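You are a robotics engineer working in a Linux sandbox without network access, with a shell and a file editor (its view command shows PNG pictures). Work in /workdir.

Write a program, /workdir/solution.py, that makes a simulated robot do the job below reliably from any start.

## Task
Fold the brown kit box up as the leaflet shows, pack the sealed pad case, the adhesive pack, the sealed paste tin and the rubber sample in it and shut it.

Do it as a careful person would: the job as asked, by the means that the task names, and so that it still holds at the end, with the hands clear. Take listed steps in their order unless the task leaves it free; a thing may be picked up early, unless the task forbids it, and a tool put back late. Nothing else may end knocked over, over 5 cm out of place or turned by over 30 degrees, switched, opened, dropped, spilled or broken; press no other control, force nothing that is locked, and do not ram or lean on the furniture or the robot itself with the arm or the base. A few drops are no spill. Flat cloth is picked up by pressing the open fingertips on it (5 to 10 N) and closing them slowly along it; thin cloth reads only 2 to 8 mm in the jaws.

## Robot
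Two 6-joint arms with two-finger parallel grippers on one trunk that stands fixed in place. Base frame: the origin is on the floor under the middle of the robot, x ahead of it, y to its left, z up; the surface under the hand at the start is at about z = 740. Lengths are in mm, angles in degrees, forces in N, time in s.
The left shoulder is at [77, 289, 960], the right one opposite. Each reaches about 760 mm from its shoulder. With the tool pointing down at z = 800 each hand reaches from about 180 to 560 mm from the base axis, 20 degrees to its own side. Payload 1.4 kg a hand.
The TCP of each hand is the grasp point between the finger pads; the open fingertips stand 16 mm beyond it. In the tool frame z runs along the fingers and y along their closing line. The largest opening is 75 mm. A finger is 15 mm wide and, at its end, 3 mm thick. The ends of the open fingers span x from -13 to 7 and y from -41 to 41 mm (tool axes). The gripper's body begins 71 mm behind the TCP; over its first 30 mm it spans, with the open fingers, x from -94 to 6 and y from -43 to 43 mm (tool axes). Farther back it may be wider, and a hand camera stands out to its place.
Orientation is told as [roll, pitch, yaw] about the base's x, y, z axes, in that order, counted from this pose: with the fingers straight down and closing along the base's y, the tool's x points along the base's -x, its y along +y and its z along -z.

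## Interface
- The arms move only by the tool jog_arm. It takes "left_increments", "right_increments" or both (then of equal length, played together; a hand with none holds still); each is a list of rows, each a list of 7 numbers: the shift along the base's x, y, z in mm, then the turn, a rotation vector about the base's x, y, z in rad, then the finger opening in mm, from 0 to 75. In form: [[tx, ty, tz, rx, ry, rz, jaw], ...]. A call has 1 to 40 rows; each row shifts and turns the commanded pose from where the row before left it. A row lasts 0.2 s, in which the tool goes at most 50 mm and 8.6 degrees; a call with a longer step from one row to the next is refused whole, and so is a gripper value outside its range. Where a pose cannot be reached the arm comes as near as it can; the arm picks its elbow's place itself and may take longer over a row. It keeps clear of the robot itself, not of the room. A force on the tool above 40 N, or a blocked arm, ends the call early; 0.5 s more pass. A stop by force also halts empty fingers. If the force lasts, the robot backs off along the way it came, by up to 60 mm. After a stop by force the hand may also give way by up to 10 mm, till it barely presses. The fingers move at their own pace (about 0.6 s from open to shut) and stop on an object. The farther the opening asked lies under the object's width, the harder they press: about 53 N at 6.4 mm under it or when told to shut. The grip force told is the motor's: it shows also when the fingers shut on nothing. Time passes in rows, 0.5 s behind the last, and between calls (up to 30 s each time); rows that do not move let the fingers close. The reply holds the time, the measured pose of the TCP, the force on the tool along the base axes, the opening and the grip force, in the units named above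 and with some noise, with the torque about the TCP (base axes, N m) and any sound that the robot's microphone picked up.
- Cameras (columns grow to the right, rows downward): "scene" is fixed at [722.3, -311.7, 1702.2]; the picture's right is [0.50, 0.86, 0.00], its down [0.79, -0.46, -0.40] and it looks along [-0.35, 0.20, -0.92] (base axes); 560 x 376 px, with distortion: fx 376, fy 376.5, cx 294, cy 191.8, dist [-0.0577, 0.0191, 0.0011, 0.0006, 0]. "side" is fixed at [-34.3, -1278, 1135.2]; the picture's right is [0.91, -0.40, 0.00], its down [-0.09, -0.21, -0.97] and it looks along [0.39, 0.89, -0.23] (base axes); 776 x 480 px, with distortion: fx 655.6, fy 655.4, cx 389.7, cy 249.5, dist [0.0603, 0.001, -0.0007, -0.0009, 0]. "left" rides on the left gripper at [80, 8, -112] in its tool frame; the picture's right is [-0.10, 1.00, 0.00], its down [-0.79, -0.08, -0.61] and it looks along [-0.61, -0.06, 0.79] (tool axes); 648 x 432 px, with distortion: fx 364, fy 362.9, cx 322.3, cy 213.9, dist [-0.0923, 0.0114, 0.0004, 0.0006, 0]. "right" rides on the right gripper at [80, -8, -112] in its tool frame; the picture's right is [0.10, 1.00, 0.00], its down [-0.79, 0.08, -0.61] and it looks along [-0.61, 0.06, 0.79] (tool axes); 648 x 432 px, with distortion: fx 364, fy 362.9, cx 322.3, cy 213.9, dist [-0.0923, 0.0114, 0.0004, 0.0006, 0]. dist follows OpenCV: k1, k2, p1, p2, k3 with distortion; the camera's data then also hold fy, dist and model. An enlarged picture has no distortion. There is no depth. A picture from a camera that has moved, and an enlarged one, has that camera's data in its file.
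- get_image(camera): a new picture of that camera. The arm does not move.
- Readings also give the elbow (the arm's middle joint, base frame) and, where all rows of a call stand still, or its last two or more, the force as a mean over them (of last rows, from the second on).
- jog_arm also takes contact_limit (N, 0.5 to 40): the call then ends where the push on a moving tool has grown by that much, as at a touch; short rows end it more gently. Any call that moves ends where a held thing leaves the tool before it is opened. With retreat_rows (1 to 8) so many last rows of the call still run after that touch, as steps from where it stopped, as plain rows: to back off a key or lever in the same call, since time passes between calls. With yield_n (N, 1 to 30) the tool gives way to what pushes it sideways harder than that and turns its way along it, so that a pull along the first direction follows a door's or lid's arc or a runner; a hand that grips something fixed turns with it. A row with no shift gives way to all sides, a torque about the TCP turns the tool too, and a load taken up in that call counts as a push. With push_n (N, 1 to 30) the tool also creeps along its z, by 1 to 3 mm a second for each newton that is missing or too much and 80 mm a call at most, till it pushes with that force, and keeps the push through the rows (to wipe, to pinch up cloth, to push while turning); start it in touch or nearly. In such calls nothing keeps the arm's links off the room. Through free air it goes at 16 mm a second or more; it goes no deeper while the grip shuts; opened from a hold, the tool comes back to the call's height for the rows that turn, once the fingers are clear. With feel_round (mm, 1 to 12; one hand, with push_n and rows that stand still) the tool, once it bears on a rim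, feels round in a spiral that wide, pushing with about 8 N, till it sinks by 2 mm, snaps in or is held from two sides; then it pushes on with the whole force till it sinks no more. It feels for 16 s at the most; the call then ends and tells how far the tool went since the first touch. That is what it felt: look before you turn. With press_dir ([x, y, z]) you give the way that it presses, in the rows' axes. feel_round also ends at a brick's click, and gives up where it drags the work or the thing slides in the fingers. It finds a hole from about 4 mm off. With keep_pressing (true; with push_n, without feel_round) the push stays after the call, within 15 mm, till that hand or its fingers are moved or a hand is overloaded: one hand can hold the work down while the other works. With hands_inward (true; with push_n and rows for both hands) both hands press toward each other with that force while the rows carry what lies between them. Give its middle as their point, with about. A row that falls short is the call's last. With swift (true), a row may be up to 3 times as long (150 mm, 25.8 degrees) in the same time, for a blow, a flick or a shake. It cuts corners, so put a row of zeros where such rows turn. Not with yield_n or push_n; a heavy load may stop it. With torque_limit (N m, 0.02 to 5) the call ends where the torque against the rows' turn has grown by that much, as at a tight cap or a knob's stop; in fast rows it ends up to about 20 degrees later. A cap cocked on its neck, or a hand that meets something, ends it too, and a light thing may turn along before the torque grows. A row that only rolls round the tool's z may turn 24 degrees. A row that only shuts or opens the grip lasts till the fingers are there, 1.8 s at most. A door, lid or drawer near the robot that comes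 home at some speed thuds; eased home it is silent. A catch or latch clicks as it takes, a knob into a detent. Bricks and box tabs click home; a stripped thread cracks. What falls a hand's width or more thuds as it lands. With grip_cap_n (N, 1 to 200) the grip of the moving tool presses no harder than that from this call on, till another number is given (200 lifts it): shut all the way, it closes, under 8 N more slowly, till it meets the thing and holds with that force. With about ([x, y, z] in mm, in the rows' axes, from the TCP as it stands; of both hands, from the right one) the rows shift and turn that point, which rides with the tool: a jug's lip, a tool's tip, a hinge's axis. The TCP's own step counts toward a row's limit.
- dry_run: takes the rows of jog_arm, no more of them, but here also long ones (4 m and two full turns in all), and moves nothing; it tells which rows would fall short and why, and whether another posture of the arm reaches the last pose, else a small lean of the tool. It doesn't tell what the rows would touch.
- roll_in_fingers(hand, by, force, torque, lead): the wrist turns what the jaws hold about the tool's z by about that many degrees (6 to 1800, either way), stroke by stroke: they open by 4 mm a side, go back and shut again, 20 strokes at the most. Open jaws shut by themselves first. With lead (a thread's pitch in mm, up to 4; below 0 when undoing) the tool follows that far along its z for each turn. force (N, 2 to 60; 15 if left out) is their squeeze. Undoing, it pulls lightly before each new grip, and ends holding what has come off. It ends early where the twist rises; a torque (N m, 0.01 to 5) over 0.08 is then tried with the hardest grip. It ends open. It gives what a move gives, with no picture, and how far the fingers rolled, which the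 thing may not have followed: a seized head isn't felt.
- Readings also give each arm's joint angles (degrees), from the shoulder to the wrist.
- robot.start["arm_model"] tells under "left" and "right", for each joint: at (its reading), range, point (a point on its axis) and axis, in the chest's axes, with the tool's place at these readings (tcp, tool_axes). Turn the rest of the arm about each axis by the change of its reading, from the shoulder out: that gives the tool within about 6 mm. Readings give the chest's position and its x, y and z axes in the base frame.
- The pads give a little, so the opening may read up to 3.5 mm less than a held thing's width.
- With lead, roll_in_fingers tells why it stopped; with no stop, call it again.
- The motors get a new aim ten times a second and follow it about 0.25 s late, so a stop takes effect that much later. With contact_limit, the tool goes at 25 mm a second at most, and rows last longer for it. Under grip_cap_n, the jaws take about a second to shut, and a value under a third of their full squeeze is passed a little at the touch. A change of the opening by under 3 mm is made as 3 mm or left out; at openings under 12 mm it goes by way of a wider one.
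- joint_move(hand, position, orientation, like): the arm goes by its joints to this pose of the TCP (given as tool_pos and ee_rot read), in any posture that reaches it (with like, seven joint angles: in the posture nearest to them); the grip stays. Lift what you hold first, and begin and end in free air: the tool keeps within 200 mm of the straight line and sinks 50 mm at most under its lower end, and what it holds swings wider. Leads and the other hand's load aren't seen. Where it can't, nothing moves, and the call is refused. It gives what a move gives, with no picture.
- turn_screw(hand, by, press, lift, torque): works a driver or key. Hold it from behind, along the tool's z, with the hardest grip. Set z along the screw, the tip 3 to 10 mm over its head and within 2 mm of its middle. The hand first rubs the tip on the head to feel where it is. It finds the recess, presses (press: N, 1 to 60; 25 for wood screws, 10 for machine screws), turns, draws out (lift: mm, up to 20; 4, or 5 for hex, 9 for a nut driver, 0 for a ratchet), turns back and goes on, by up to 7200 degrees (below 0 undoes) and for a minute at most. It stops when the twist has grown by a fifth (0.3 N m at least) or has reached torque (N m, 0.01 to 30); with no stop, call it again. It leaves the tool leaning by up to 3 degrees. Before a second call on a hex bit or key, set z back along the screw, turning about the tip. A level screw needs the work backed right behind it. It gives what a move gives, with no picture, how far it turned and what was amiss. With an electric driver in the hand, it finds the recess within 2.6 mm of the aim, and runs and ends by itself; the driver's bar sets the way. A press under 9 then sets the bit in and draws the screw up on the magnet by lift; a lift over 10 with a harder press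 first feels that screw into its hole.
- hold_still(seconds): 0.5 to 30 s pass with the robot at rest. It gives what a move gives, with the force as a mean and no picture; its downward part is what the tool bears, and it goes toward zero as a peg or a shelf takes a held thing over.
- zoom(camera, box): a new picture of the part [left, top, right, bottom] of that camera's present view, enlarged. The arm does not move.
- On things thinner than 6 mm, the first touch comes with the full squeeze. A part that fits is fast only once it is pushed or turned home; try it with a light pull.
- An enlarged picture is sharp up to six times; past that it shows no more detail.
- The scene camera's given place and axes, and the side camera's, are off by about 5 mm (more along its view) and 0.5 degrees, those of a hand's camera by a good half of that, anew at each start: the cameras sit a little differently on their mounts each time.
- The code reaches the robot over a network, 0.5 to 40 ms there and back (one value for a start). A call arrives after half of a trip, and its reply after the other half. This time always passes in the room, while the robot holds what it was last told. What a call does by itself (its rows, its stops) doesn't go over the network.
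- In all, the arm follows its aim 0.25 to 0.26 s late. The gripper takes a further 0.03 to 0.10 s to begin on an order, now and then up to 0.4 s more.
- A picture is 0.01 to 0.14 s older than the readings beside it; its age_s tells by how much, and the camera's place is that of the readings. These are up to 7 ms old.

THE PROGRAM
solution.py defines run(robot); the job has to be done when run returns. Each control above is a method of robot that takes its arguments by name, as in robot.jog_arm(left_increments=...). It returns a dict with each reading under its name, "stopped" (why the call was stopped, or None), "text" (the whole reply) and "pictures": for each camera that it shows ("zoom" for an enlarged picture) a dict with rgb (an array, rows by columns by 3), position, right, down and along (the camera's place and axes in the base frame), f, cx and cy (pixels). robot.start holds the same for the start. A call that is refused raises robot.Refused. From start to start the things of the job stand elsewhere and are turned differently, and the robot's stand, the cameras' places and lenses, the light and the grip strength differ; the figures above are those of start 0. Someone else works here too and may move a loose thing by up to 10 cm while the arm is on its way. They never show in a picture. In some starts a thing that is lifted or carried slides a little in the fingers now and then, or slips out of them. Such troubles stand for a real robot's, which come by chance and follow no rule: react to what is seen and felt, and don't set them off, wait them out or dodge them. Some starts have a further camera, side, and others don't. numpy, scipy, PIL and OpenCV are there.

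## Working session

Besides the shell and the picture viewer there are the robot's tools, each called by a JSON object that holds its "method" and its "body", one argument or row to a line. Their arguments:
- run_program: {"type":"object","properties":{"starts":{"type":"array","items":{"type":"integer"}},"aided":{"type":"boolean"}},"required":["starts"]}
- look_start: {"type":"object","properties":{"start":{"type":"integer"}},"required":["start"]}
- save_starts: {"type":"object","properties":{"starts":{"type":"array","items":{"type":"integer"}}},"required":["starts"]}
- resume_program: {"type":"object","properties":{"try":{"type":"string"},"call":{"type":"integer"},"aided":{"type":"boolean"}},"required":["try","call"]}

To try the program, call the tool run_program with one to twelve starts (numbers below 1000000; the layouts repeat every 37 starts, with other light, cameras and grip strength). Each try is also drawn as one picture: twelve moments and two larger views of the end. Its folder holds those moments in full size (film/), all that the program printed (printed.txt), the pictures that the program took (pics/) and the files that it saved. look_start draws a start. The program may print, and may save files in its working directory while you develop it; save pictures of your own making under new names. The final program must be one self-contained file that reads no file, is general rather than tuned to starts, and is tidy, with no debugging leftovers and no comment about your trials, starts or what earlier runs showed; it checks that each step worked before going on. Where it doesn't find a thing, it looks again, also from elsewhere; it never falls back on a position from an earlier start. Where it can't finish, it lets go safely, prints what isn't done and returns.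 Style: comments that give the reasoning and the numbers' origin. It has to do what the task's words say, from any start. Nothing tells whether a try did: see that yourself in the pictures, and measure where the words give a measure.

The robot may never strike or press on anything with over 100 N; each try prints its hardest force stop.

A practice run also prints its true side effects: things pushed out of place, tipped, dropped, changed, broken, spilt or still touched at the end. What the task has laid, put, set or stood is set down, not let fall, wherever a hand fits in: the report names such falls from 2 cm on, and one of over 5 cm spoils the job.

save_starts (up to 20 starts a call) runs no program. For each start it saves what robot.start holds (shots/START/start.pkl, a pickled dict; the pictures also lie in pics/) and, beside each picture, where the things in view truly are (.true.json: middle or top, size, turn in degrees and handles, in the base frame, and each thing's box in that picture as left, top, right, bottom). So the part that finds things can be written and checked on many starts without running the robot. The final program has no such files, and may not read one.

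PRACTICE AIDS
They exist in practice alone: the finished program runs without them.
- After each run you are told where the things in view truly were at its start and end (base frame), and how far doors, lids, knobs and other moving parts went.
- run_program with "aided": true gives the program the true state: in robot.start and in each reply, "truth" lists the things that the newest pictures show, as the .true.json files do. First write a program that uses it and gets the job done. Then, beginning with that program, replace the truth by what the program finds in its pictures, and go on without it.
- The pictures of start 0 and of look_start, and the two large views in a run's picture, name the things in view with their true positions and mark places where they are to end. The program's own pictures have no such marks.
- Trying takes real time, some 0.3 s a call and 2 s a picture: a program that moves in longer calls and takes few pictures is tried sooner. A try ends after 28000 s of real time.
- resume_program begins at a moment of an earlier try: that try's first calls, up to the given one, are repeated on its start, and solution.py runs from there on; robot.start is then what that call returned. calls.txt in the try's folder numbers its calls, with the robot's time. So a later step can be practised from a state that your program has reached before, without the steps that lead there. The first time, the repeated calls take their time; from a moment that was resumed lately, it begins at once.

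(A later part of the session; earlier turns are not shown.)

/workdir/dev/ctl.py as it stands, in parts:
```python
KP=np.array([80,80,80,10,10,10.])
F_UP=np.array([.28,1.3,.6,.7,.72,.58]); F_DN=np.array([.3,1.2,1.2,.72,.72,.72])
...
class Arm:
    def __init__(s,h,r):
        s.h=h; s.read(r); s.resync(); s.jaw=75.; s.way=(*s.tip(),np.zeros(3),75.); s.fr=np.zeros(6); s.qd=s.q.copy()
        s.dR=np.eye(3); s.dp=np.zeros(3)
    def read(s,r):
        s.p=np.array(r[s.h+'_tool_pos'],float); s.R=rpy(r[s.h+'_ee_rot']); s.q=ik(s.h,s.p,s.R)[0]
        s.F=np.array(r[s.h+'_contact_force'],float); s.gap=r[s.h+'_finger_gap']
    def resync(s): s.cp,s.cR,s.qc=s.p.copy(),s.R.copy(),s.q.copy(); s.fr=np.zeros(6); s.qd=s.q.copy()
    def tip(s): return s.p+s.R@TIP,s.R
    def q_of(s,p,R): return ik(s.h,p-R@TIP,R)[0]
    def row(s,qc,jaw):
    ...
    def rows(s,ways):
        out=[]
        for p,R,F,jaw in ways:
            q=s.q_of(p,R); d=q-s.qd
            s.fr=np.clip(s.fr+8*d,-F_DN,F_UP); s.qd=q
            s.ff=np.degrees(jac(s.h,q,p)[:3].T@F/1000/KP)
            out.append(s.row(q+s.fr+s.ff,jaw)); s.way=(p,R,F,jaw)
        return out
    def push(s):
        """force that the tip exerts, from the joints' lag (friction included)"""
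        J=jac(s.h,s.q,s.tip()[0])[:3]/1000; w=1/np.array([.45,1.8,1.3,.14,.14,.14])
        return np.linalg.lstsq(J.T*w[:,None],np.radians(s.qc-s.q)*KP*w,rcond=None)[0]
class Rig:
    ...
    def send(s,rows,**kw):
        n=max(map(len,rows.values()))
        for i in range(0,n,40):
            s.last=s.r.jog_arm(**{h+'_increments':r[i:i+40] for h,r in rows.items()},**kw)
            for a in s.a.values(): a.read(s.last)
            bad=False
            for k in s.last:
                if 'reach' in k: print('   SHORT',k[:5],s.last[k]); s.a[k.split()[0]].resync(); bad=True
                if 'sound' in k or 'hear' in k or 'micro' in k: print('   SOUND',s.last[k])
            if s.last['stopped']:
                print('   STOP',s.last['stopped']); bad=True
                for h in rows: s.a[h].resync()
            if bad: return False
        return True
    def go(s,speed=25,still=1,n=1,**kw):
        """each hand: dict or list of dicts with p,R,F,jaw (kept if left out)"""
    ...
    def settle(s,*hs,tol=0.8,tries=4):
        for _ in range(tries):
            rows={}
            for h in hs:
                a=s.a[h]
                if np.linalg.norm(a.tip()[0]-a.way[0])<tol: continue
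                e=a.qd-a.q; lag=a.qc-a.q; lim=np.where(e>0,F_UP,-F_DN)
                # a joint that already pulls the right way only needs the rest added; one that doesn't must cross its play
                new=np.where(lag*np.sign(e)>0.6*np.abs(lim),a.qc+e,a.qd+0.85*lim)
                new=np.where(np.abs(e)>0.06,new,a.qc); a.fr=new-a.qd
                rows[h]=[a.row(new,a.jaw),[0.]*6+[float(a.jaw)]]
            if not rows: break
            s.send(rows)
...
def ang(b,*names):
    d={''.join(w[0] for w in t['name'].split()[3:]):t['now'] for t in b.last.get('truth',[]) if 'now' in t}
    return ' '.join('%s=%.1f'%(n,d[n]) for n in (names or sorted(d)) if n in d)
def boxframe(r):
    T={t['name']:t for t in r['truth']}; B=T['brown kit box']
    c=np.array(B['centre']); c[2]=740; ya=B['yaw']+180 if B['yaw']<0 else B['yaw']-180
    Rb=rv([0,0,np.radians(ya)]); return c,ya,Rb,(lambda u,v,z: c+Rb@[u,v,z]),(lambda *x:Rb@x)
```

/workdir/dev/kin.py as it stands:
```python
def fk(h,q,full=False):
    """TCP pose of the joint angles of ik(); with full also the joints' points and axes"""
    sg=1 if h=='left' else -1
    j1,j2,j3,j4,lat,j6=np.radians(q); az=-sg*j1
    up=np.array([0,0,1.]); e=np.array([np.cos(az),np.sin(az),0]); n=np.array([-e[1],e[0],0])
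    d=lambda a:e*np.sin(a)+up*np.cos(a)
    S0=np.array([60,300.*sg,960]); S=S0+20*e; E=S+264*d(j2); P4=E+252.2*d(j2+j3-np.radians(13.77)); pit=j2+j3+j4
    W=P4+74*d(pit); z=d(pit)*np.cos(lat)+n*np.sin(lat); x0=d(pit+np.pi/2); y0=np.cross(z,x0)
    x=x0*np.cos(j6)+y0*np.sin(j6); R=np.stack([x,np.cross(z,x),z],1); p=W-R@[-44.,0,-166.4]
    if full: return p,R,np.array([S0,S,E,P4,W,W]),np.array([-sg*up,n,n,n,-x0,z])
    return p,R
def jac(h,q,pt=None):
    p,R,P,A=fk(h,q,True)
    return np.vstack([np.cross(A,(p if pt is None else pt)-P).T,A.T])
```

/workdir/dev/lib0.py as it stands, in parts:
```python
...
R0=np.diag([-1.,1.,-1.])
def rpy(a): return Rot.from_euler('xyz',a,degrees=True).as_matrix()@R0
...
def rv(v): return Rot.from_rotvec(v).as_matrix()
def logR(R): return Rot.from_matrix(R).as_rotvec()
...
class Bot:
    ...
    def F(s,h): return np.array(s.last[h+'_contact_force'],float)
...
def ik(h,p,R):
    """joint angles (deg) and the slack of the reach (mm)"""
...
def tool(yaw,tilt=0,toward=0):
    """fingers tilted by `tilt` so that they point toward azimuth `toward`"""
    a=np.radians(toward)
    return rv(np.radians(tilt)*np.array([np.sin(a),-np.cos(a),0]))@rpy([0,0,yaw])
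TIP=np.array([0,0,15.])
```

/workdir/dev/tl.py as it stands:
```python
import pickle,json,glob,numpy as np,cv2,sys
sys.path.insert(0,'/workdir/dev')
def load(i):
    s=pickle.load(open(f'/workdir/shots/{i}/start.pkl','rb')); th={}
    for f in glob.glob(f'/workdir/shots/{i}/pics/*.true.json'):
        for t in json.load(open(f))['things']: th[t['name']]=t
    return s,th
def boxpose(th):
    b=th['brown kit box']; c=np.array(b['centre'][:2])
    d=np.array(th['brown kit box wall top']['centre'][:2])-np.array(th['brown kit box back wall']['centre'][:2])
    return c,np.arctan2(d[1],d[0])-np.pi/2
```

{"method": "run_program", "body": {
  "starts": [12],
  "aided": true
}}

```text
start 12: the program ran to its end; ended at 73 s after 32 calls; force stops 0; side effects: kit box is still touched; picture: runs/013_start12/film.png
truly, at the start (base frame, mm): brown kit box middle [446.0, -69.0, 741.0], turned -176.0 degrees; sealed pad case middle [529.0, 179.0, 749.0], turned -23.0 degrees; brown kit box inside top [446.0, -71.0, 743.0], turned -176.0 degrees; adhesive pack middle [509.0, 275.0, 750.0], turned 19.0 degrees; sealed paste tin middle [419.0, 253.0, 749.0], turned -60.0 degrees; rubber sample middle [367.0, 172.0, 749.0], turned 27.0 degrees; brown kit box right side middle [328.0, -78.0, 741.0], turned to 0.0 degrees (shut 90.0, open 0.0); brown kit box right front ear middle [320.0, 34.0, 741.0], turned to -0.0 degrees (shut 90.0, open 0.0); brown kit box right back ear middle [337.0, -191.0, 741.0], turned to 0.0 degrees (shut 90.0, open 0.0); brown kit box inner wall middle [433.0, 103.0, 741.0], turned to -0.0 degrees (shut 90.0, open 0.0); brown kit box wall top middle [435.0, 73.0, 741.0], turned to -0.0 degrees (shut 90.0, open 0.0); brown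 kit box front wall middle [438.0, 43.0, 741.0], turned to -0.0 degrees (shut 90.0, open 0.0); brown kit box back wall middle [455.0, -182.0, 741.0], turned to -0.0 degrees (shut 90.0, open 0.0); brown kit box right lid wing middle [356.0, -302.0, 741.0], turned to 0.0 degrees (shut 90.0, open 0.0); brown kit box left front ear middle [555.0, 52.0, 741.0], turned to -0.0 degrees (shut 90.0, open 0.0); brown kit box left side middle [564.0, -61.0, 741.0], turned to 0.0 degrees (shut 90.0, open 0.0)
truly, at the end (base frame, mm): brown kit box middle [452.0, -70.0, 741.0], turned -166.0 degrees; sealed pad case middle [529.0, 179.0, 749.0], turned -23.0 degrees; brown kit box inside top [452.0, -71.0, 743.0], turned -166.0 degrees; adhesive pack middle [509.0, 275.0, 750.0], turned 19.0 degrees; sealed paste tin middle [419.0, 253.0, 749.0], turned -60.0 degrees; rubber sample middle [367.0, 172.0, 749.0], turned 27.0 degrees; brown kit box front wall middle [425.0, 40.0, 742.0], turned to 0.7 degrees (shut 90.0, open 0.0); brown kit box wall top middle [418.0, 69.0, 742.0], turned to -0.0 degrees (shut 90.0, open 0.0); brown kit box right side middle [337.0, -98.0, 742.0], turned to 0.1 degrees (shut 90.0, open 0.0); brown kit box inner wall middle [411.0, 98.0, 743.0], turned to -0.0 degrees (shut 90.0, open 0.0); brown kit box left front ear middle [540.0, 68.0, 742.0], turned to 0.9 degrees (shut 90.0, open 0.0); brown kit box right back ear middle [364.0, -207.0, 742.0], turned to 0.0 degrees (shut 90.0, open 0.0); brown kit box back wall middle [479.0, -180.0, 742.0], turned to -0.0 degrees (shut 90.0, open 0.0); brown kit box left side middle [567.0, -42.0, 742.0], turned to 0.0 degrees (shut 90.0, open 0.0); brown kit box right front ear middle [311.0, 12.0, 742.0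], turned to 0.9 degrees (shut 90.0, open 0.0); brown kit box left back ear middle [593.0, -151.0, 742.0], turned to 0.0 degrees (shut 90.0, open 0.0)
truly, parts that move: brown kit box right side turns from 90 (shut) to 0 (open) degrees: 0 at the start, 0 to 10.2 on the way, 0.1 at the end; brown kit box right front ear turns from 90 (shut) to 0 (open) degrees: -0 at the start, -0 to 4.6 on the way, 0.9 at the end; brown kit box right back ear turns from 90 (shut) to 0 (open) degrees: 0 at the start, 0 to 0.1 on the way, 0 at the end; brown kit box inner wall turns from 90 (shut) to 0 (open) degrees: -0 at the start, -0 to -0 on the way, -0 at the end; brown kit box wall top turns from 90 (shut) to 0 (open) degrees: -0 at the start, -0 to -0 on the way, -0 at the end; brown kit box front wall turns from 90 (shut) to 0 (open) degrees: -0 at the start, -0 to 5.5 on the way, 0.7 at the end; brown kit box back wall turns from 90 (shut) to 0 (open) degrees: -0 at the start, -2.2 to -0 on the way, -0 at the end; brown kit box right lid wing turns from 90 (shut) to 0 (open) degrees: 0 at the start, 0 to 0.1 on the way, 0.1 at the end
 l t 7.8 tip [439.1 -14.  756.8] err [17.2 -3.4 13.8] lag [ 1.2  1.5  2.3  4.7 -1.9 -1.6] F [ 6.8 -1.9  5.9] push [-2.9 -1.1 -5.6] gap 0.0
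 r t 7.8 tip [ 419.9 -272.4  743.7] err [-0.2 -1.1  0.7] lag [-0.1  0.1  1.7  1.   0.5 -0.2] F [ 6.7 -0.4  2.8] push [-1.4  0.2 -3.7] gap 0.0
moved [-16.  -3.   0.] 3.0
(array([ 65.2,  31.2, 146.1, -15.4, -30.5, -32.8]), np.float64(307.1689837610454))
   SHORT right row 22 (row 22: the arm would meet the robot's body; short by 5.0 mm and 2.0 degrees)
   SHORT right row 1 (row 1: the arm would meet the robot's body; short by 43.0 mm and 2.0 degrees)
  -135 -10 rs=0.0 [-171.6  -35.5   31. ] [0. 0. 0.] [0. 0.]
  -130 -3 rs=-0.0 [-143.1  -48.6   -2.3] [ 7.   0.6 -8. ] [-3.5  1.4]
  -125 5 rs=-0.0 [-140.6  -49.1   -2.7] [ 5.2  0.2 -5.5] [-2.4  0.8]
  -120 12 rs=0.6 [-138.7  -50.2   -1.8] [ 3.6  0.5 -2.1] [-2.2 -0.1]
  -115 20 rs=5.0 [-136.3  -51.4    3.3] [ 3.3  0.3 -1.4] [-2.1 -0.4]
  -110 27 rs=7.3 [-134.2  -52.9    8. ] [ 3.5  0.6 -0.7] [-2.6 -0.8]
  -130 0 rs=1.0 [-135.7  -42.1   -5.9] [-1.4  1.   2.4] [-0.8 -0.2]
  -110 27 rs=9.8 [-129.7  -46.6   10.7] [2.3 0.2 0.5] [-1.6 -1.1]
  -100 32 rs=9.9 [-124.4  -52.3   13.3] [3.1 0.9 0.3] [-3.  -0.9]
  -90 35 rs=10.0 [-119.5  -56.9   13.7] [ 4.1  0.8 -1. ] [-3.5 -0.8]
  -80 37 rs=10.2 [-111.5  -61.3   13.5] [3.6 1.8 0. ] [-4.3 -0.5]
  -130 20 rs=0.1 [-129.3  -34.2   18.2] [-2.9  0.3  2.5] [0.9 0. ]
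  -80 37 rs=0.1 [-77.  -31.8  35.9] [-0.6 -0.6 -2.8] [2.7 1.6]
  -65 38 rs=0.1 [-62.9 -32.7  35.9] [-0.3 -0.6 -3.1] [2.7 1.6]
  -50 38 rs=0.1 [-47.9 -32.4  36.3] [ 0.2 -0.7 -4. ] [2.7 1.8]
  -130 30 rs=0.1 [-129.9  -34.5   27.9] [-4.8 -0.3  4.4] [ 2.4 -0.1]
  -50 35 rs=0.1 [-48.5 -32.7  33.5] [-0.4 -0.6 -2.9] [2.7 1.4]
  -35 30 rs=0.1 [-34.1 -33.8  28.4] [ 1.1 -0.  -3.6] [1.2 1.6]
   SHORT right row 1 (row 1: the arm would meet the other arm; short by 5.0 mm and 0.0 degrees)
  -20 25 rs=0.1 [-31.2 -34.   27.1] [0. 0. 0.] [0. 0.]
   SHORT right row 1 (row 1: the arm would meet the other arm; short by 10.0 mm and 3.0 degrees)
  -130 30 rs=0.1 [-31.  -33.8  27.1] [0. 0. 0.] [0. 0.]
bw=-0.0 fw=0.7 iw=-0.0 lbe=0.0 lfe=0.9 ls=0.0 rbe=0.0 rfe=0.9 rs=0.1 wt=0.0
bw=-0.0 fw=0.7 iw=-0.0 lbe=0.0 lfe=0.9 ls=0.0 rbe=0.0 rfe=0.9 rs=0.1 wt=0.0
bw=-0.0 fw=0.7 iw=-0.0 lbe=0.0 lfe=0.9 ls=0.0 rbe=0.0 rfe=0.9 rs=0.1 wt=-0.0
(array([452., -70., 740.]), 14.0) [430. -72. 740.]
```

```bash
cd /workdir
cat > dev/vis.py <<'E'
# The blank, flat: u across (away from the robot), v along (toward the front wall).
def _sym(half): return half+[(-u,v) for u,v in half[::-1]]
def _panels():
    P={'floor':(None,None,None,_sym([(91.5,-86.5),(91.5,86.5)]))}
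    P['fw']=('floor',(0,86.5),(1,0),_sym([(92.7,86.5),(92.7,139.5)]))
    P['wt']=('fw',(0,139.5),(1,0),_sym([(88.9,139.5),(88.5,146.3)]))
    P['iw']=('wt',(0,146.3),(1,0),_sym([(88.5,146.3),(85.7,196.7),(67.5,196.7),(65.7,199.5),(35,199.5),(33.2,196.7)]))
    P['bw']=('floor',(0,-86.5),(-1,0),_sym([(91.7,-139.8),(91.7,-86.5)]))
    P['l']=('bw',(0,-139.8),(-1,0),_sym([(88,-302.8),(88,-139.8)]))
    P['lf']=('l',(0,-302.8),(-1,0),_sym([(70.6,-347.8),(82.2,-302.8)]))
    for n,s in (('l',1),('r',-1)):
        m=lambda poly,t=1:[(s*u,t*v) for u,v in poly][::s*t]
        P[n+'s']=('floor',(s*91.5,0),(0,-s),m([(91.5,-83.5),(144.3,-83.5),(144.3,83.5),(91.5,83.5)]))
        ear=[(94.8,83.3),(142.5,83.3),(142.5,122.7),(132.4,142.7),(94.8,142.7)]
        P[n+'fe']=(n+'s',(0,83.3),(1,0),m(ear)); P[n+'be']=(n+'s',(0,-83.3),(-1,0),m(ear,-1))
        P[n+'lw']=('l',(s*87,0),(0,-s),m([(88,-296.3),(131.8,-279),(131.8,-195.5),(123.5,-178),(114.3,-163.5),(105,-154),(96,-147.5),(88,-146.5)]))
    return P
PANELS=_panels()
SLOTS=[[(s*32,77.4),(s*32,82),(s*68.7,82),(s*68.7,77.4)][::s] for s in (1,-1)]
def panel_frames(ang):
    """panel -> (R,t): flat point (u,v,z over the bench) to box frame"""
    T={}
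    for n,(par,pt,ax,_) in PANELS.items():
        if par is None: T[n]=(np.eye(3),np.zeros(3)); continue
        R=rv(np.radians(ang.get(n,0))*np.array([*ax,0.])); c=np.array([*pt,1.5]); Rp,tp=T[par]
        T[n]=(Rp@R,Rp@(c-R@c)+tp)
    return T
def _inside(poly,pts):
    poly=np.asarray(poly,float); x,y=pts[:,0,None],pts[:,1,None]; a=poly; b=np.roll(poly,-1,0)
    with np.errstate(divide='ignore',invalid='ignore'):
        return (((a[:,1]>y)!=(b[:,1]>y))&(x<a[:,0]+(y-a[:,1])*(b[:,0]-a[:,0])/(b[:,1]-a[:,1]))).sum(1)%2==1
def _samples(step=4):
    """points on the cut edges: panel, flat point, outward normal, width of the gap beyond"""
    out=[]
    for n,(_,_,_,poly) in PANELS.items():
        for pl in [poly]+(SLOTS if n=='floor' else []):
            pl=np.array(pl,float)
            for a,b in zip(pl,np.roll(pl,-1,0)):
                L=np.linalg.norm(b-a)
                if L<4: continue
                k=max(1,int(L/step)); nrm=np.array([b[1]-a[1],a[0]-b[0]])/L
                for t in (np.arange(k)+.5)/k: out.append((n,a+(b-a)*t,nrm,pl.shape[0]==4 and n=='floor' and L<40))
    pts=np.array([o[1] for o in out]); nr=np.array([o[2] for o in out]); slot=np.array([o[3] for o in out])
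    cov=lambda d:np.any([_inside(p[3],pts+nr*d) for p in PANELS.values()],0)&~slot
    return np.array([o[0] for o in out]),pts,nr,cov(0.6),cov(5)&~cov(0.6)
S_NAME,S_PT,S_NRM,S_CREASE,S_SLIT=_samples()
def hand_hulls(jaw):
    """convex pieces of a gripper, tool frame"""
    out=[]
    for s in (1,-1):
        g=jaw/2
        f=lambda rows:np.array([(x,s*y,z) for z,x0,x1,y0,y1 in rows for x in (x0,x1) for y in (g+y0,g+y1)],float)
        out+=[f([(16,-7,6,0,2.5),(-12,-33,6,0,7.5)]),f([(-12,-33,6,0,7.5),(-36,-57,6,0,18)]),f([(-36,-57,6,0,18),(-48,-88,6,0,24),(-66,-88,6,-22,24)])]
    out.append(np.array([(x,y,z) for x in (-94,7) for y in (-44,44) for z in (-64,-90)],float))
    return out
CAM_P={'left':np.array([80,8,-112.]),'right':np.array([80,-8,-112.])}
def cam_axes(pic): return np.stack([pic['right'],pic['down'],pic['along']],1)
def project(pic,C):
    """points in the camera's own axes -> pixels"""
    z=np.maximum(C[:,2],1); x,y=C[:,0]/z,C[:,1]/z
    if 'dist' in pic:
        k1,k2,p1,p2,k3=pic['dist']; r=np.minimum(x*x+y*y,1.6); g=1+k1*r+k2*r*r+k3*r**3
        x,y=x*g+2*p1*x*y+p2*(r+2*x*x), y*g+p1*(r+2*y*y)+2*p2*x*y
    return np.stack([pic['f']*x+pic['cx'],pic.get('fy',pic['f'])*y+pic['cy']],-1)
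def hull_mask(pic,hulls,grow):
    m=np.zeros(pic['rgb'].shape[:2],np.uint8)
    for C in hulls:
        if C[:,2].min()>5: cv2.fillConvexPoly(m,cv2.convexHull(np.clip(project(pic,C),-3000,3000).astype(np.int32)),1)
    return cv2.dilate(m,np.ones((2*grow+1,)*2,np.uint8))>0
def sample(img,q): return cv2.remap(img,q[...,0].astype(np.float32),q[...,1].astype(np.float32),cv2.INTER_LINEAR,borderMode=cv2.BORDER_REPLICATE)
def cardness(pic):
    f=cv2.GaussianBlur(pic['rgb'].astype(np.float32),(0,0),0.8); return f[...,0]-f[...,2]
def fit_flat(pic,Rc,pc,mask,ranges=(30,18,10,6,4,3)):
    """camera pose (in the box frame) from the outline of the flat blank"""
    f=cardness(pic); Hh,Ww=f.shape; k=~S_CREASE
    X=np.c_[S_PT[k],np.full(k.sum(),3.)]; Xn=X+np.c_[S_NRM[k],np.zeros(k.sum())]; slit=S_SLIT[k]
    R0_,p0=Rc.copy(),pc.copy()
    for rng in ranges:
        C=(X-pc)@Rc; q=project(pic,C); t=project(pic,(X+np.c_[-S_NRM[k][:,1],S_NRM[k][:,0],0*X[:,0]]-pc)@Rc)-q
        n=np.c_[t[:,1],-t[:,0]]; n/=np.linalg.norm(n,axis=1)[:,None]+1e-9; n*=np.sign(((project(pic,(Xn-pc)@Rc)-q)*n).sum(1))[:,None]
        ok=(C[:,2]>30)&(q[:,0]>3)&(q[:,0]<Ww-4)&(q[:,1]>3)&(q[:,1]<Hh-4)&(np.hypot(C[:,0],C[:,1])<1.25*C[:,2])
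        ok[ok]=~mask[q[ok,1].astype(int),q[ok,0].astype(int)]
        if rng>8: ok&=~slit
        if ok.sum()<20: return None
        s=np.arange(-rng-1,rng+1.1,.5); Q=q[ok,None]+n[ok,None]*s[:,None]; prof=sample(f,Q)
        g=(prof[:,:-4]-prof[:,4:]); sc=s[2:-2]; g[sample(mask.astype(np.float32),Q)[:,2:-2]>0]=0
        i=np.argmax(g*(1-0.3*(sc/rng)**2),1); r=np.arange(len(i)); i=np.clip(i,1,len(sc)-2)
        a,b,c=g[r,i-1],g[r,i],g[r,i+1]; d=sc[i]+0.5*np.clip((a-c)/(2*(a-2*b+c)-1e-6),-1,1)
        good=b>0.25*np.percentile(b,70); tgt=(q[ok]+n[ok]*d[:,None])[good]; Xo=X[ok][good]; no=n[ok][good]; sig=max(.4,rng/5)
        for _ in range(4):
            res=lambda R,p:((project(pic,(Xo-p)@R)-tgt)*no).sum(1)
            r0=res(Rc,pc); J=np.stack([res(Rc,pc+e*.1)-r0 for e in np.eye(3)]+[res(rv(e*np.radians(.01))@Rc,pc)-r0 for e in np.eye(3)],1)/([.1]*3+[.01]*3)
            w=1/(1+(r0/sig)**2)**2/sig**2/4; Pm=np.diag([1/10**2]*3+[1/3**2]*3); x=np.r_[pc-p0,np.degrees(logR(Rc@R0_.T))]
            A=J.T@(J*w[:,None])+Pm; dx=-np.linalg.solve(A,J.T@(w*r0)+Pm@x)
            pc=pc+dx[:3]; Rc=rv(np.radians(dx[3:]))@Rc
    return dict(R=Rc,p=pc,info=A,n=int(ok.sum()),inl=float((np.abs(r0)<1).sum()/ok.sum()),rms=float(np.median(np.abs(r0))),q=q[ok])
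E
cat > dev/cal1.py <<'E'
import sys; sys.path.insert(0,'/workdir/dev')
from tl import *; from lib0 import *
exec(open('dev/kin.py').read()); exec(open('dev/vis.py').read())
out=[];ims=[]
for st in (3,12):
    log=pickle.load(open(f'runs/008_start{st}/o.pkl','rb')); s,th=load(st); c,a=boxpose(th); Rb=rv([0,0,a]); c=np.r_[c,740]
    for k,d in enumerate(log):
        if 'pic' not in d: continue
        h=d['h']; pic=d['pic']; p=np.array(d['r'][h+'_tool_pos']); R=rpy(d['r'][h+'_ee_rot']); A=cam_axes(pic)
        mask=hull_mask(pic,[(p+X@R.T-pic['position'])@A for X in hand_hulls(75)],9)
        t=time.time(); F=fit_flat(pic,Rb.T@A,Rb.T@(pic['position']-c),mask); t=time.time()-t
        if F is None: continue
        Rt=Rb@F['R']; pt=c+Rb@F['p']; dR=Rt@A.T; tip=p+R@TIP; dtip=pt+dR@(tip-pic['position'])-tip
        out.append(dict(st=st,h=h,k=k,q=ik(h,p,R)[0],qc=ik(h,d['cp'],d['cR'])[0],p=p,R=R,Rt=Rt,pt=pt,A=A,pc=pic['position'],info=F['info'],inl=F['inl'],n=F['n'],Rb=Rb))
        if k%8==3: print(st,h[0],F['n'],'%.2f %.2f'%(F['inl'],F['rms']),'dtip',dtip,'drot',np.degrees(logR(dR)),'sd',np.sqrt(np.diag(np.linalg.inv(F['info'])))[:3],'%.2fs'%t)
        if k%28==3 and st==12:
            im=pic['rgb'].copy(); im[mask]=im[mask]*0.7+[0,0,60]
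            for q in F['q']: im[int(round(q[1])),int(round(q[0]))]=(255,0,0)
            ims.append(im)
pickle.dump(out,open('/tmp/cal.pkl','wb'))
print('inl',np.percentile([o['inl'] for o in out],[5,15,30,50,90])*100)
cv2.imwrite('/tmp/m.png',np.hstack(ims[::2][:2])[...,::-1])
E
python3 dev/cal1.py
```

```text
3 r 149 0.81 0.23 dtip [  0.1 -15.4 -12.4] drot [-2.3  2.6 -1.3] sd [1.9 1.3 1.2] 0.02s
3 r 269 0.95 0.16 dtip [ -0.7  -3.4 -17.7] drot [-0.8  3.6 -0.4] sd [0.7 0.6 0.9] 0.02s
3 r 256 0.96 0.21 dtip [ 1.1 -1.9 -8.2] drot [-0.1  3.4 -1.2] sd [0.3 0.4 0.4] 0.02s
3 r 256 0.85 0.14 dtip [  5.1  -8.  -15.4] drot [-1.   3.3 -0.6] sd [0.5 0.7 0.4] 0.02s
3 r 241 0.98 0.18 dtip [ 2.5 -0.6 -6.8] drot [ 0.4  3.1 -1.2] sd [0.9 0.8 0.5] 0.03s
3 r 263 0.95 0.14 dtip [ 0.7 -0.8 -7.5] drot [-0.2  2.8 -1.3] sd [1.1 1.  0.5] 0.03s
3 r 233 0.99 0.12 dtip [ 1.3 -7.1 -9.4] drot [-0.   3.1 -1.5] sd [1.  0.6 0.8] 0.03s
3 l 264 0.86 0.18 dtip [-0.   5.3  0.2] drot [ 2.4 -2.1 -1.7] sd [0.5 0.7 0.4] 0.03s
3 l 343 0.95 0.17 dtip [6.1 0.1 0.4] drot [ 2.1 -2.4 -1.7] sd [0.5 0.4 0.4] 0.02s
12 r 135 0.96 0.15 dtip [-4.7 -0.9 -4.7] drot [-0.4 -0.9  0. ] sd [1.7 1.  0.6] 0.03s
12 r 245 0.94 0.20 dtip [-5.1  5.2 -3.9] drot [-0.3 -0.8  0.3] sd [0.7 0.8 1.1] 0.03s
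12 r 210 0.86 0.19 dtip [-0.4  8.2 -3. ] drot [-0.1 -0.7  0.4] sd [0.4 0.5 0.7] 0.03s
12 r 214 0.96 0.15 dtip [ 5.3  7.1 -1.7] drot [-0.2 -0.7  0.4] sd [1.1 0.9 0.4] 0.03s
12 r 322 0.86 0.16 dtip [ 1.2  7.5 -5.8] drot [ 0.  -1.   0.2] sd [0.5 0.8 0.7] 0.03s
12 r 231 0.97 0.16 dtip [ 6.   2.3 -1.9] drot [-0.3 -1.2  0.6] sd [0.9 0.6 0.9] 0.03s
12 l 276 0.26 1.57 dtip [-2.8 11.9  3.7] drot [1.5 0.9 1.3] sd [1.2 1.5 1. ] 0.03s
12 l 331 0.22 0.40 dtip [ 1.  -4.3 -7.5] drot [ 2.8 -0.7 -2.6] sd [2.2 1.5 1.2] 0.04s
inl [27.9 40.2 90.1 95.7 98.5]
```

View /tmp/m.png

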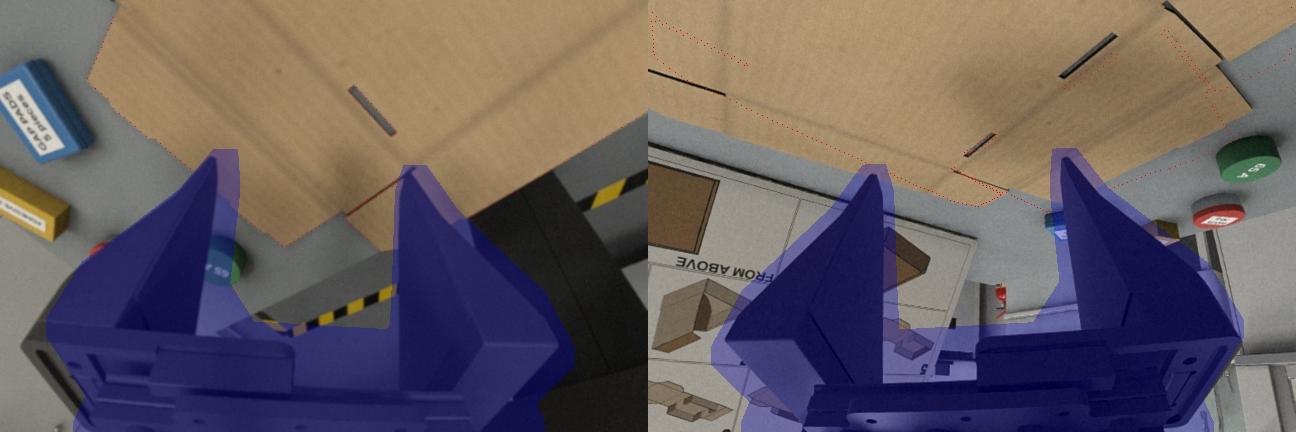

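```bash
cd /workdir; cat > dev/cal2.py <<'E'
import sys; sys.path.insert(0,'/workdir/dev')
from tl import *; from lib0 import *
from scipy.optimize import least_squares
exec(open('dev/kin.py').read()); exec(open('dev/vis.py').read())
rng=np.random.default_rng(0); out=[]
for st in (3,12):
    log=pickle.load(open(f'runs/008_start{st}/o.pkl','rb')); s,th=load(st); c,a=boxpose(th); Rb=rv([0,0,a]); c=np.r_[c,740]
    last={h:(np.eye(3),np.zeros(3)) for h in H}
    for k,d in enumerate(log):
        if 'pic' not in d: continue
        h=d['h']; pic=d['pic']; p=np.array(d['r'][h+'_tool_pos']); R=rpy(d['r'][h+'_ee_rot']); A=cam_axes(pic)
        mask=hull_mask(pic,[(p+X@R.T-pic['position'])@A for X in hand_hulls(75)],9)
        best=None
        for tr in range(40):
            dR,dp=last[h]; 
            if tr: dR=rv(rng.normal(0,.04,3))@dR; dp=dp+rng.normal(0,6,3)
            F=fit_flat(pic,Rb.T@dR@A,Rb.T@(pic['position']+dp-c),mask)
            if F and (best is None or F['inl']>best['inl']): best=F
            if best and best['inl']>0.8: break
        F=best
        if F is None or F['inl']<0.7: continue
        F=fit_flat(pic,F['R'],F['p'],mask,(4,3,3))
        Rt=Rb@F['R']; pt=c+Rb@F['p']; last[h]=(Rt@A.T,pt-pic['position'])
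        out.append(dict(st=st,h=h,k=k,q=ik(h,p,R)[0],qc=ik(h,d['cp'],d['cR'])[0],p=p,R=R,Rt=Rt,pt=pt,A=A,pc=pic['position'],info=F['info'],Rb=Rb))
pickle.dump(out,open('/tmp/cal.pkl','wb'))
E
python3 dev/cal2.py; cat > dev/cal3.py <<'E'
import sys; sys.path.insert(0,'/workdir/dev')
from tl import *; from lib0 import *
from scipy.optimize import least_squares
exec(open('dev/kin.py').read())
np.set_printoptions(precision=2)
out=pickle.load(open('/tmp/cal.pkl','rb'))
def grav(h,q):
    p,R,P,A=fk(h,q,True); ms=[(1.2,(P[1]+P[2])/2,1),(1.0,(P[2]+P[3])/2,2),(0.45,(P[3]+P[4])/2,3),(0.4,P[4]+R[:,2]*20,4),(0.65,p+R@[-40,0,-80],5)]
    return np.array([sum(m*np.cross(c-P[j],[0,0,-9.81e-3])@A[j] for m,c,l in ms if l>=j) for j in range(6)])
for o in out: o['g']=grav(o['h'],o['q']); o['L']=np.linalg.cholesky(o['info']).T; o['mp']=o['R'].T@(o['pc']-o['p']); o['mR']=o['R'].T@o['A']
blocks={'off':(6,3),'cam':(6,np.r_[3,3,3,.4,.4,.4]),'base':(6,np.r_[5,5,5,1,1,1]),'sag':(6,1),'gsign':(6,1),'lash':(6,1)}
def model(o,x):
    g=lambda k:x.get(k,np.zeros(6))
    q=o['q']+g('off')+g('sag')*o['g']+g('gsign')*np.tanh(o['g']/0.05)+g('lash')*np.clip((o['qc']-o['q'])/[.25,1,.6,.6,.6,.5],-1,1)
    p,R=fk(o['h'],q); S=np.array([60,300 if o['h']=='left' else -300,920]); Rb=rv(np.radians(g('base')[3:]))
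    p=S+Rb@(p-S)+g('base')[:3]; R=Rb@R
    return p+R@(o['mp']+g('cam')[:3]),R@rv(np.radians(g('cam')[3:]))@o['mR']
for st in (3,12):
  for h in H:
    O=[o for o in out if o['st']==st and o['h']==h]; print(st,h,len(O))
    for use in (['off','cam'],['off','cam','base'],['off','cam','base','sag'],['off','cam','base','sag','lash'],['off','cam','base','sag','gsign','lash']):
        un=lambda z:{k:z[6*i:6*i+6] for i,k in enumerate(use)}
        sd=np.concatenate([np.ones(6)*blocks[k][1] for k in use])
        def err(z):
            r=[]
            for o in O:
                p,R=model(o,un(z)); r.append(np.r_[o['Rb'].T@(p-o['pt']),o['Rb'].T@np.degrees(logR(R@o['Rt'].T))])
            return np.array(r)
        r=least_squares(lambda z:np.r_[(err(z)/[1,1,1,.25,.25,.25]).ravel(),z/sd],np.zeros(6*len(use)),loss='soft_l1')
        print('  ',use[-1],'rms',err(r.x).std(0))
    for k,v in un(r.x).items(): print('      ',k,v)
E
python3 dev/cal3.py
```

```text
3 left 28
   cam rms [1.06 1.06 0.74 0.19 0.15 0.26]
   base rms [0.84 0.91 0.53 0.13 0.13 0.22]
   sag rms [0.84 0.89 0.52 0.1  0.11 0.21]
   lash rms [0.65 0.57 0.31 0.07 0.08 0.12]
   lash rms [0.66 0.57 0.31 0.07 0.08 0.1 ]
       off [ 0.71 -0.41  0.04 -0.64  2.49  1.48]
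       cam [-2.79  3.79 -2.29  0.01  0.11 -0.07]
       base [ 0.62 -2.53 -0.95  0.24 -0.65 -0.08]
       sag [0.   0.06 0.11 0.27 0.12 0.02]
       gsign [ 0.   -0.05  0.    0.02  0.08  0.37]
       lash [-0.16 -0.09 -0.04 -0.06 -0.09 -0.14]
3 right 27
   cam rms [0.99 2.53 2.88 0.23 0.22 0.25]
   base rms [0.77 0.94 0.83 0.13 0.2  0.21]
   sag rms [0.76 0.95 0.78 0.11 0.18 0.21]
   lash rms [0.69 0.58 0.55 0.09 0.15 0.1 ]
   lash rms [0.74 0.56 0.46 0.07 0.12 0.09]
       off [-0.61  0.43 -0.22  3.04  2.17  0.86]
       cam [-2.03  1.58  4.87 -0.19 -0.25 -0.04]
       base [13.54 -0.69 -5.34 -0.39 -1.08 -0.07]
       sag [ 0.    0.03  0.07 -0.16 -0.14  0.02]
       gsign [-0.    0.05 -0.02  0.24  0.16  0.41]
       lash [-0.17 -0.09 -0.03 -0.09 -0.11 -0.13]
12 left 27
   cam rms [2.49 2.42 2.68 0.21 0.26 0.28]
   base rms [1.04 1.12 0.93 0.14 0.18 0.19]
   sag rms [0.96 1.13 0.87 0.11 0.12 0.19]
   lash rms [0.63 0.74 0.48 0.08 0.07 0.07]
   lash rms [0.62 0.74 0.49 0.08 0.07 0.07]
       off [ 0.42  0.37 -0.63  4.99  1.73  3.21]
       cam [-1.08  0.73  0.24  0.07 -0.21  0.01]
       base [17.69 -2.4  -6.94  0.22 -0.96 -0.05]
       sag [0.   0.05 0.06 0.39 0.39 0.  ]
       gsign [ 0.    0.04 -0.07  0.06  0.03  0.04]
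       lash [-0.21 -0.13 -0.04 -0.07 -0.1  -0.09]
12 right 26
   cam rms [1.   1.25 1.25 0.14 0.2  0.22]
   base rms [0.85 0.95 0.79 0.1  0.19 0.21]
   sag rms [0.86 0.96 0.75 0.1  0.17 0.22]
   lash rms [0.75 0.62 0.64 0.06 0.15 0.12]
   lash rms [0.79 0.61 0.53 0.06 0.13 0.11]
       off [ 0.22  0.18 -0.26 -0.75 -0.1  -0.  ]
       cam [-2.47  4.22  1.28 -0.13  0.05 -0.09]
       base [-1.34  0.81 -2.59 -0.29 -0.87  0.02]
       sag [-0.    0.02  0.07  0.06 -0.03  0.03]
       gsign [-0.    0.02 -0.03  0.19  0.1   0.64]
       lash [-0.16 -0.07 -0.03 -0.07 -0.12 -0.12]
```

```bash
cd /workdir
cat > dev/est.py <<'E'
LASH=np.array([.17,.09,.04,.07,.1,.12]); SAG=np.array([0,.04,.07,.1,.1,0]); DROOP=np.array([0,0,0,.1,.1,.4])
CAL_SD=np.r_[.6,.6,.6,3.5,3.5,3.5, 3,3,3,.3,.3,.3, 14,8,8,.7,1,.3]
def gravity(h,q):
    p,R,P,A=fk(h,q,True)
    ms=[(1.2,(P[1]+P[2])/2),(1.0,(P[2]+P[3])/2),(.45,(P[3]+P[4])/2),(.4,P[4]+R[:,2]*20),(.65,p+R@[-40,0,-80])]
    m=np.array([0]+[a for a,_ in ms]); c=np.array([P[0]]+[a for _,a in ms])
    M=np.cumsum(m[::-1])[::-1]; d=np.cumsum((m[:,None]*c)[::-1],0)[::-1]-M[:,None]*P
    return 9.81e-3*(d[:,0]*A[:,1]-d[:,1]*A[:,0])
def sag(h,q): g=gravity(h,q); return SAG*g+DROOP*np.tanh(g/.05)
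def play(lag): return -LASH*np.clip(lag/[.25,1,.6,.6,.6,.5],-1,1)
def true_tcp(h,q,cal):
    p,R=fk(h,q+cal[:6]); S=np.array([60,300 if h=='left' else -300,920.]); B=rv(np.radians(cal[15:18]))
    return S+B@(p-S)+cal[12:15],B@R
def motor_q(h,p,R,cal):
    S=np.array([60,300 if h=='left' else -300,920.]); B=rv(np.radians(cal[15:18]))
    q,slack=ik(h,S+B.T@(p-cal[12:15]-S),B.T@R)
    return q-cal[:6]-sag(h,q),slack
def view_pose(v,cal):
    p,R=true_tcp(v['h'],v['q'],cal)
    return p+R@(v['mp']+cal[6:9]),R@rv(np.radians(cal[9:12]))@v['mR']
def frame(pose):
    return np.array([pose[0],pose[1],740.]),rv([0,0,np.radians(pose[2])])
def adjust(views,cals,pose0):
    from scipy.optimize import least_squares
    def res(z):
        cal={'left':z[:18],'right':z[18:36]}; c,Rb=frame(z[36:]); r=[z[:18]/CAL_SD,z[18:36]/CAL_SD,(z[36:]-pose0)/[10,10,1.5]]
        for v in views:
            p,R=view_pose(v,cal[v['h']]); r.append(v['L']@np.r_[Rb.T@(p-c)-v['fit']['p'],np.degrees(logR(Rb.T@R@v['fit']['R'].T))])
        return np.concatenate(r)
    r=least_squares(res,np.r_[cals['left'],cals['right'],pose0],x_scale=np.r_[CAL_SD,CAL_SD,10,10,1.5],loss='soft_l1',f_scale=2.5,max_nfev=12)
    return {'left':r.x[:18],'right':r.x[18:36]},r.x[36:],r.fun[39:].reshape(-1,6)
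def snap(b,h):
    a=b.a[h]; r=b.r.get_image(camera=h); b.last=r; a.read(r); pic=r['pictures'][h]; A=cam_axes(pic)
    v=dict(h=h,pic=pic,q=a.link_q(),mp=a.R.T@(pic['position']-a.p),mR=a.R.T@A,gap=a.gap)
    v['mask']=hull_mask(pic,[(X-v['mp']-a.cal[6:9])@v['mR'] for X in hand_hulls(a.gap)],9)
    return v
def fit_view(v,cal,pose,rng):
    c,Rb=frame(pose); p,R=view_pose(v,cal); best=None
    for tr in range(60):
        k=min(tr,8)/8
        F=fit_flat(v['pic'],Rb.T@rv(rng.normal(0,.045*k,3))@R,Rb.T@(p-c)+rng.normal(0,7*k,3),v['mask'])
        if F and (best is None or F['inl']>best['inl']): best=F
        if best and best['inl']>.8: break
    if best is None or best['inl']<.6 or best['n']<80: return False
    v['fit']=fit_flat(v['pic'],best['R'],best['p'],v['mask'],(4,3,3))
    v['L']=np.linalg.cholesky(np.linalg.inv(np.linalg.inv(v['fit']['info'])+np.diag([.4**2]*3+[.08**2]*3))).T
    return True
def feasible(h,p,R,cal=np.zeros(18),m=0):
    q,sl=motor_q(h,p-R@TIP,R,cal)
    return sl>6+m and abs(q[3])<84-m/2 and abs(q[4])<80 and abs(q[5])<115-m/2 and q[2]<165
def calibrate(b,pose):
    rng=np.random.default_rng(0); views=[]; cals={h:np.zeros(18) for h in H}
    for h,o,sg in (('right','left',-1),('left','right',1)):
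        b.go(**{o:dict(p=[270,-sg*330,900],R=tool(0))},speed=40,still=0)
        for roll,tilt,side,dv,z in ((0,0,0,0,150),(70,20,60,20,130),(30,30,0,-20,120),(-30,25,-70,0,130),(-75,15,-40,20,110),(0,20,80,30,100)):
            c,Rb=frame(pose)
            for k in np.arange(0,1,.05):
                p=c+Rb@[-50,dv+sg*20,z]; S=np.array([60,sg*300,p[2]]); p=p+(S-p)*k*.5
                az=np.degrees(np.arctan2(*(p-S)[1::-1])); R=tool(0,k*40,az)@tool(az+roll,tilt,az+side)@R0@tool(0)@np.eye(3)
                R=(tool(0,k*40,az)@R0)@tool(az+roll,tilt,az+side)
                if feasible(h,p,R,cals[h],8): break
            b.go(**{h:dict(p=p,R=R)},speed=35,still=2)
            v=snap(b,h)
            if fit_view(v,cals[h],pose,rng):
                views.append(v); cals,pose,res=adjust(views,cals,pose)
                for g in H: b.a[g].set_cal(cals[g])
            else: print('view failed',h,roll)
    print('cal res',np.sqrt((res**2).mean(1)),pose); b.views=views
    return pose
E
python3 - <<'E'
s=open('/workdir/dev/ctl.py').read()
s=s.replace("s.h=h; s.read(r);","s.h=h; s.cal=np.zeros(18); s.read(r);")
s=s.replace("""    def tip(s): return s.p+s.R@TIP,s.R
    def q_of(s,p,R): return ik(s.h,p-R@TIP,R)[0]""","""    def link_q(s): return s.q+sag(s.h,s.q)+play(s.qc-s.q)
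    def tip(s): p,R=true_tcp(s.h,s.link_q(),s.cal); return p+R@TIP,R
    def q_of(s,p,R): return motor_q(s.h,p-R@TIP,R,s.cal)[0]
    def set_cal(s,cal):
        s.cal=cal; p,R=true_tcp(s.h,s.qd+sag(s.h,s.qd),cal); s.way=(p+R@TIP,R,*s.way[2:])""")
s=s.replace("s.fr=np.clip(s.fr+8*d,-F_DN,F_UP)","s.fr=np.clip(s.fr+8*d,-F_DN-LASH,F_UP+LASH)")
s=s.replace("e=a.qd-a.q; lag","e=a.qd-a.q-play(a.qc-a.q); lag")
s=s.replace("s.a[k.split()[0]].resync(); bad=True","s.a[k.split()[0]].lost(); bad=True").replace("for h in rows: s.a[h].resync()","for h in rows: s.a[h].lost()")
s=s.replace("    def link_q(s)","    def lost(s): s.resync(); s.way=(*s.tip(),np.zeros(3),s.jaw)\n    def link_q(s)")
s=s.replace("s.ff=np.degrees(jac(s.h,q,p)[:3].T@F/1000/KP)","pm,Rm=fk(s.h,q+s.cal[:6]); s.ff=np.degrees(jac(s.h,q+s.cal[:6],pm+Rm@TIP)[:3].T@F/1000/KP)")
s=s.replace("J=jac(s.h,s.q,s.tip()[0])[:3]/1000","J=jac(s.h,s.q,s.p+s.R@TIP)[:3]/1000")
open('/workdir/dev/ctl.py','w').write(s)
s=open('/workdir/dev/est.py').read()
s=s.replace("; R=tool(0,k*40,az)@tool(az+roll,tilt,az+side)@R0@tool(0)@np.eye(3)","")
open('/workdir/dev/est.py','w').write(s)
E
cat > build.sh <<'E'
cd /workdir; cat dev/lib0.py dev/kin.py dev/vis.py dev/est.py dev/ctl.py dev/$1.py > solution.py; python3 -c "import ast;ast.parse(open('solution.py').read())"
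E
cat > dev/e7.py <<'E'
def run(robot):
    import pickle
    b=Rig(robot); c,ya,Rb,P,V=boxframe(robot.start)
    pose=calibrate(b,np.array([c[0],c[1],ya]))
    for h in H: print(h,b.a[h].cal)
    b.go(left=dict(p=[300,150,880],R=tool(0),jaw=0),right=dict(p=[300,-250,880],R=tool(0),jaw=0),still=3)
    pickle.dump((b.a,pose),open('state.pkl','wb')) if 0 else None
    print('STATE',repr(dict(pose=pose.round(3).tolist(),**{h:(b.a[h].cal.round(3).tolist(),b.a[h].qc.round(3).tolist()) for h in H})))
    pickle.dump(b.views,open('views.pkl','wb'))
E
sh build.sh e7
```

```text
(no output)
```

{"method": "run_program", "body": {
  "starts": [12],
  "aided": true
}}

```text
start 12: the program crashed; ended at 4 s after 3 calls; force stops 0; side effects: none; picture: runs/014_start12/film.png
truly, at the start (base frame, mm): brown kit box middle [446.0, -69.0, 741.0], turned -176.0 degrees; sealed pad case middle [529.0, 179.0, 749.0], turned -23.0 degrees; brown kit box inside top [446.0, -71.0, 743.0], turned -176.0 degrees; adhesive pack middle [509.0, 275.0, 750.0], turned 19.0 degrees; sealed paste tin middle [419.0, 253.0, 749.0], turned -60.0 degrees; rubber sample middle [367.0, 172.0, 749.0], turned 27.0 degrees; brown kit box right side middle [328.0, -78.0, 741.0], turned to 0.0 degrees (shut 90.0, open 0.0); brown kit box right front ear middle [320.0, 34.0, 741.0], turned to -0.0 degrees (shut 90.0, open 0.0); brown kit box right back ear middle [337.0, -191.0, 741.0], turned to 0.0 degrees (shut 90.0, open 0.0); brown kit box inner wall middle [433.0, 103.0, 741.0], turned to -0.0 degrees (shut 90.0, open 0.0); brown kit box wall top middle [435.0, 73.0, 741.0], turned to -0.0 degrees (shut 90.0, open 0.0); brown kit box front wall middle [438.0, 43.0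, 741.0], turned to -0.0 degrees (shut 90.0, open 0.0); brown kit box back wall middle [455.0, -182.0, 741.0], turned to -0.0 degrees (shut 90.0, open 0.0); brown kit box right lid wing middle [356.0, -302.0, 741.0], turned to 0.0 degrees (shut 90.0, open 0.0); brown kit box left front ear middle [555.0, 52.0, 741.0], turned to -0.0 degrees (shut 90.0, open 0.0); brown kit box left side middle [564.0, -61.0, 741.0], turned to 0.0 degrees (shut 90.0, open 0.0)
truly, at the end (base frame, mm): brown kit box middle [446.0, -69.0, 741.0], turned -176.0 degrees; sealed pad case middle [529.0, 179.0, 749.0], turned -23.0 degrees; brown kit box inside top [446.0, -71.0, 743.0], turned -176.0 degrees; adhesive pack middle [509.0, 275.0, 750.0], turned 19.0 degrees; sealed paste tin middle [419.0, 253.0, 749.0], turned -60.0 degrees; rubber sample middle [367.0, 172.0, 749.0], turned 27.0 degrees; brown kit box right side middle [328.0, -78.0, 741.0], turned to 0.0 degrees (shut 90.0, open 0.0); brown kit box back wall middle [455.0, -182.0, 741.0], turned to -0.0 degrees (shut 90.0, open 0.0); brown kit box right back ear middle [337.0, -191.0, 741.0], turned to 0.0 degrees (shut 90.0, open 0.0); brown kit box front wall middle [438.0, 43.0, 741.0], turned to -0.0 degrees (shut 90.0, open 0.0); brown kit box right front ear middle [320.0, 34.0, 741.0], turned to -0.0 degrees (shut 90.0, open 0.0); brown kit box left side middle [564.0, -61.0, 741.0], turned to 0.0 degrees (shut 90.0, open 0.0); brown kit box wall top middle [435.0, 73.0, 741.0], turned to -0.0 degrees (shut 90.0, open 0.0); brown kit box left back ear middle [572.0, -173.0, 741.0], turned to 0.0 degrees (shut 90.0, open 0.0); brown kit box inner wall middle [433.0, 103.0, 741.0], turned to -0.0 degrees (shut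 90.0, open 0.0); brown kit box lid middle [463.0, -290.0, 741.0], turned to 0.0 degrees (shut 90.0, open 0.0)
truly, parts that move: brown kit box right side turns from 90 (shut) to 0 (open) degrees: 0 at the start, 0 to 0 on the way, 0 at the end; brown kit box right front ear turns from 90 (shut) to 0 (open) degrees: -0 at the start, -0 to -0 on the way, -0 at the end; brown kit box right back ear turns from 90 (shut) to 0 (open) degrees: 0 at the start, 0 to 0 on the way, 0 at the end; brown kit box inner wall turns from 90 (shut) to 0 (open) degrees: -0 at the start, -0 to -0 on the way, -0 at the end; brown kit box wall top turns from 90 (shut) to 0 (open) degrees: -0 at the start, -0 to -0 on the way, -0 at the end; brown kit box front wall turns from 90 (shut) to 0 (open) degrees: -0 at the start, -0 to -0 on the way, -0 at the end; brown kit box back wall turns from 90 (shut) to 0 (open) degrees: -0 at the start, -0 to -0 on the way, -0 at the end; brown kit box right lid wing turns from 90 (shut) to 0 (open) degrees: 0 at the start, 0 to 0 on the way, 0 at the end
Traceback (most recent call last):
  File "solution.py", line 352, in run
    pose=calibrate(b,np.array([c[0],c[1],ya]))
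  File "solution.py", line 253, in calibrate
    v=snap(b,h)
  File "solution.py", line 223, in snap
    a=b.a[h]; r=b.r.get_image(camera=h); b.last=r; a.read(r); pic=r['pictures'][h]; A=cam_axes(pic)
                                                   ~~~~~~^^^
  File "solution.py", line 271, in read
    s.p=np.array(r[s.h+'_tool_pos'],float); s.R=rpy(r[s.h+'_ee_rot']); s.q=ik(s.h,s.p,s.R)[0]
                 ~^^^^^^^^^^^^^^^^^
KeyError: 'right_tool_pos'
```

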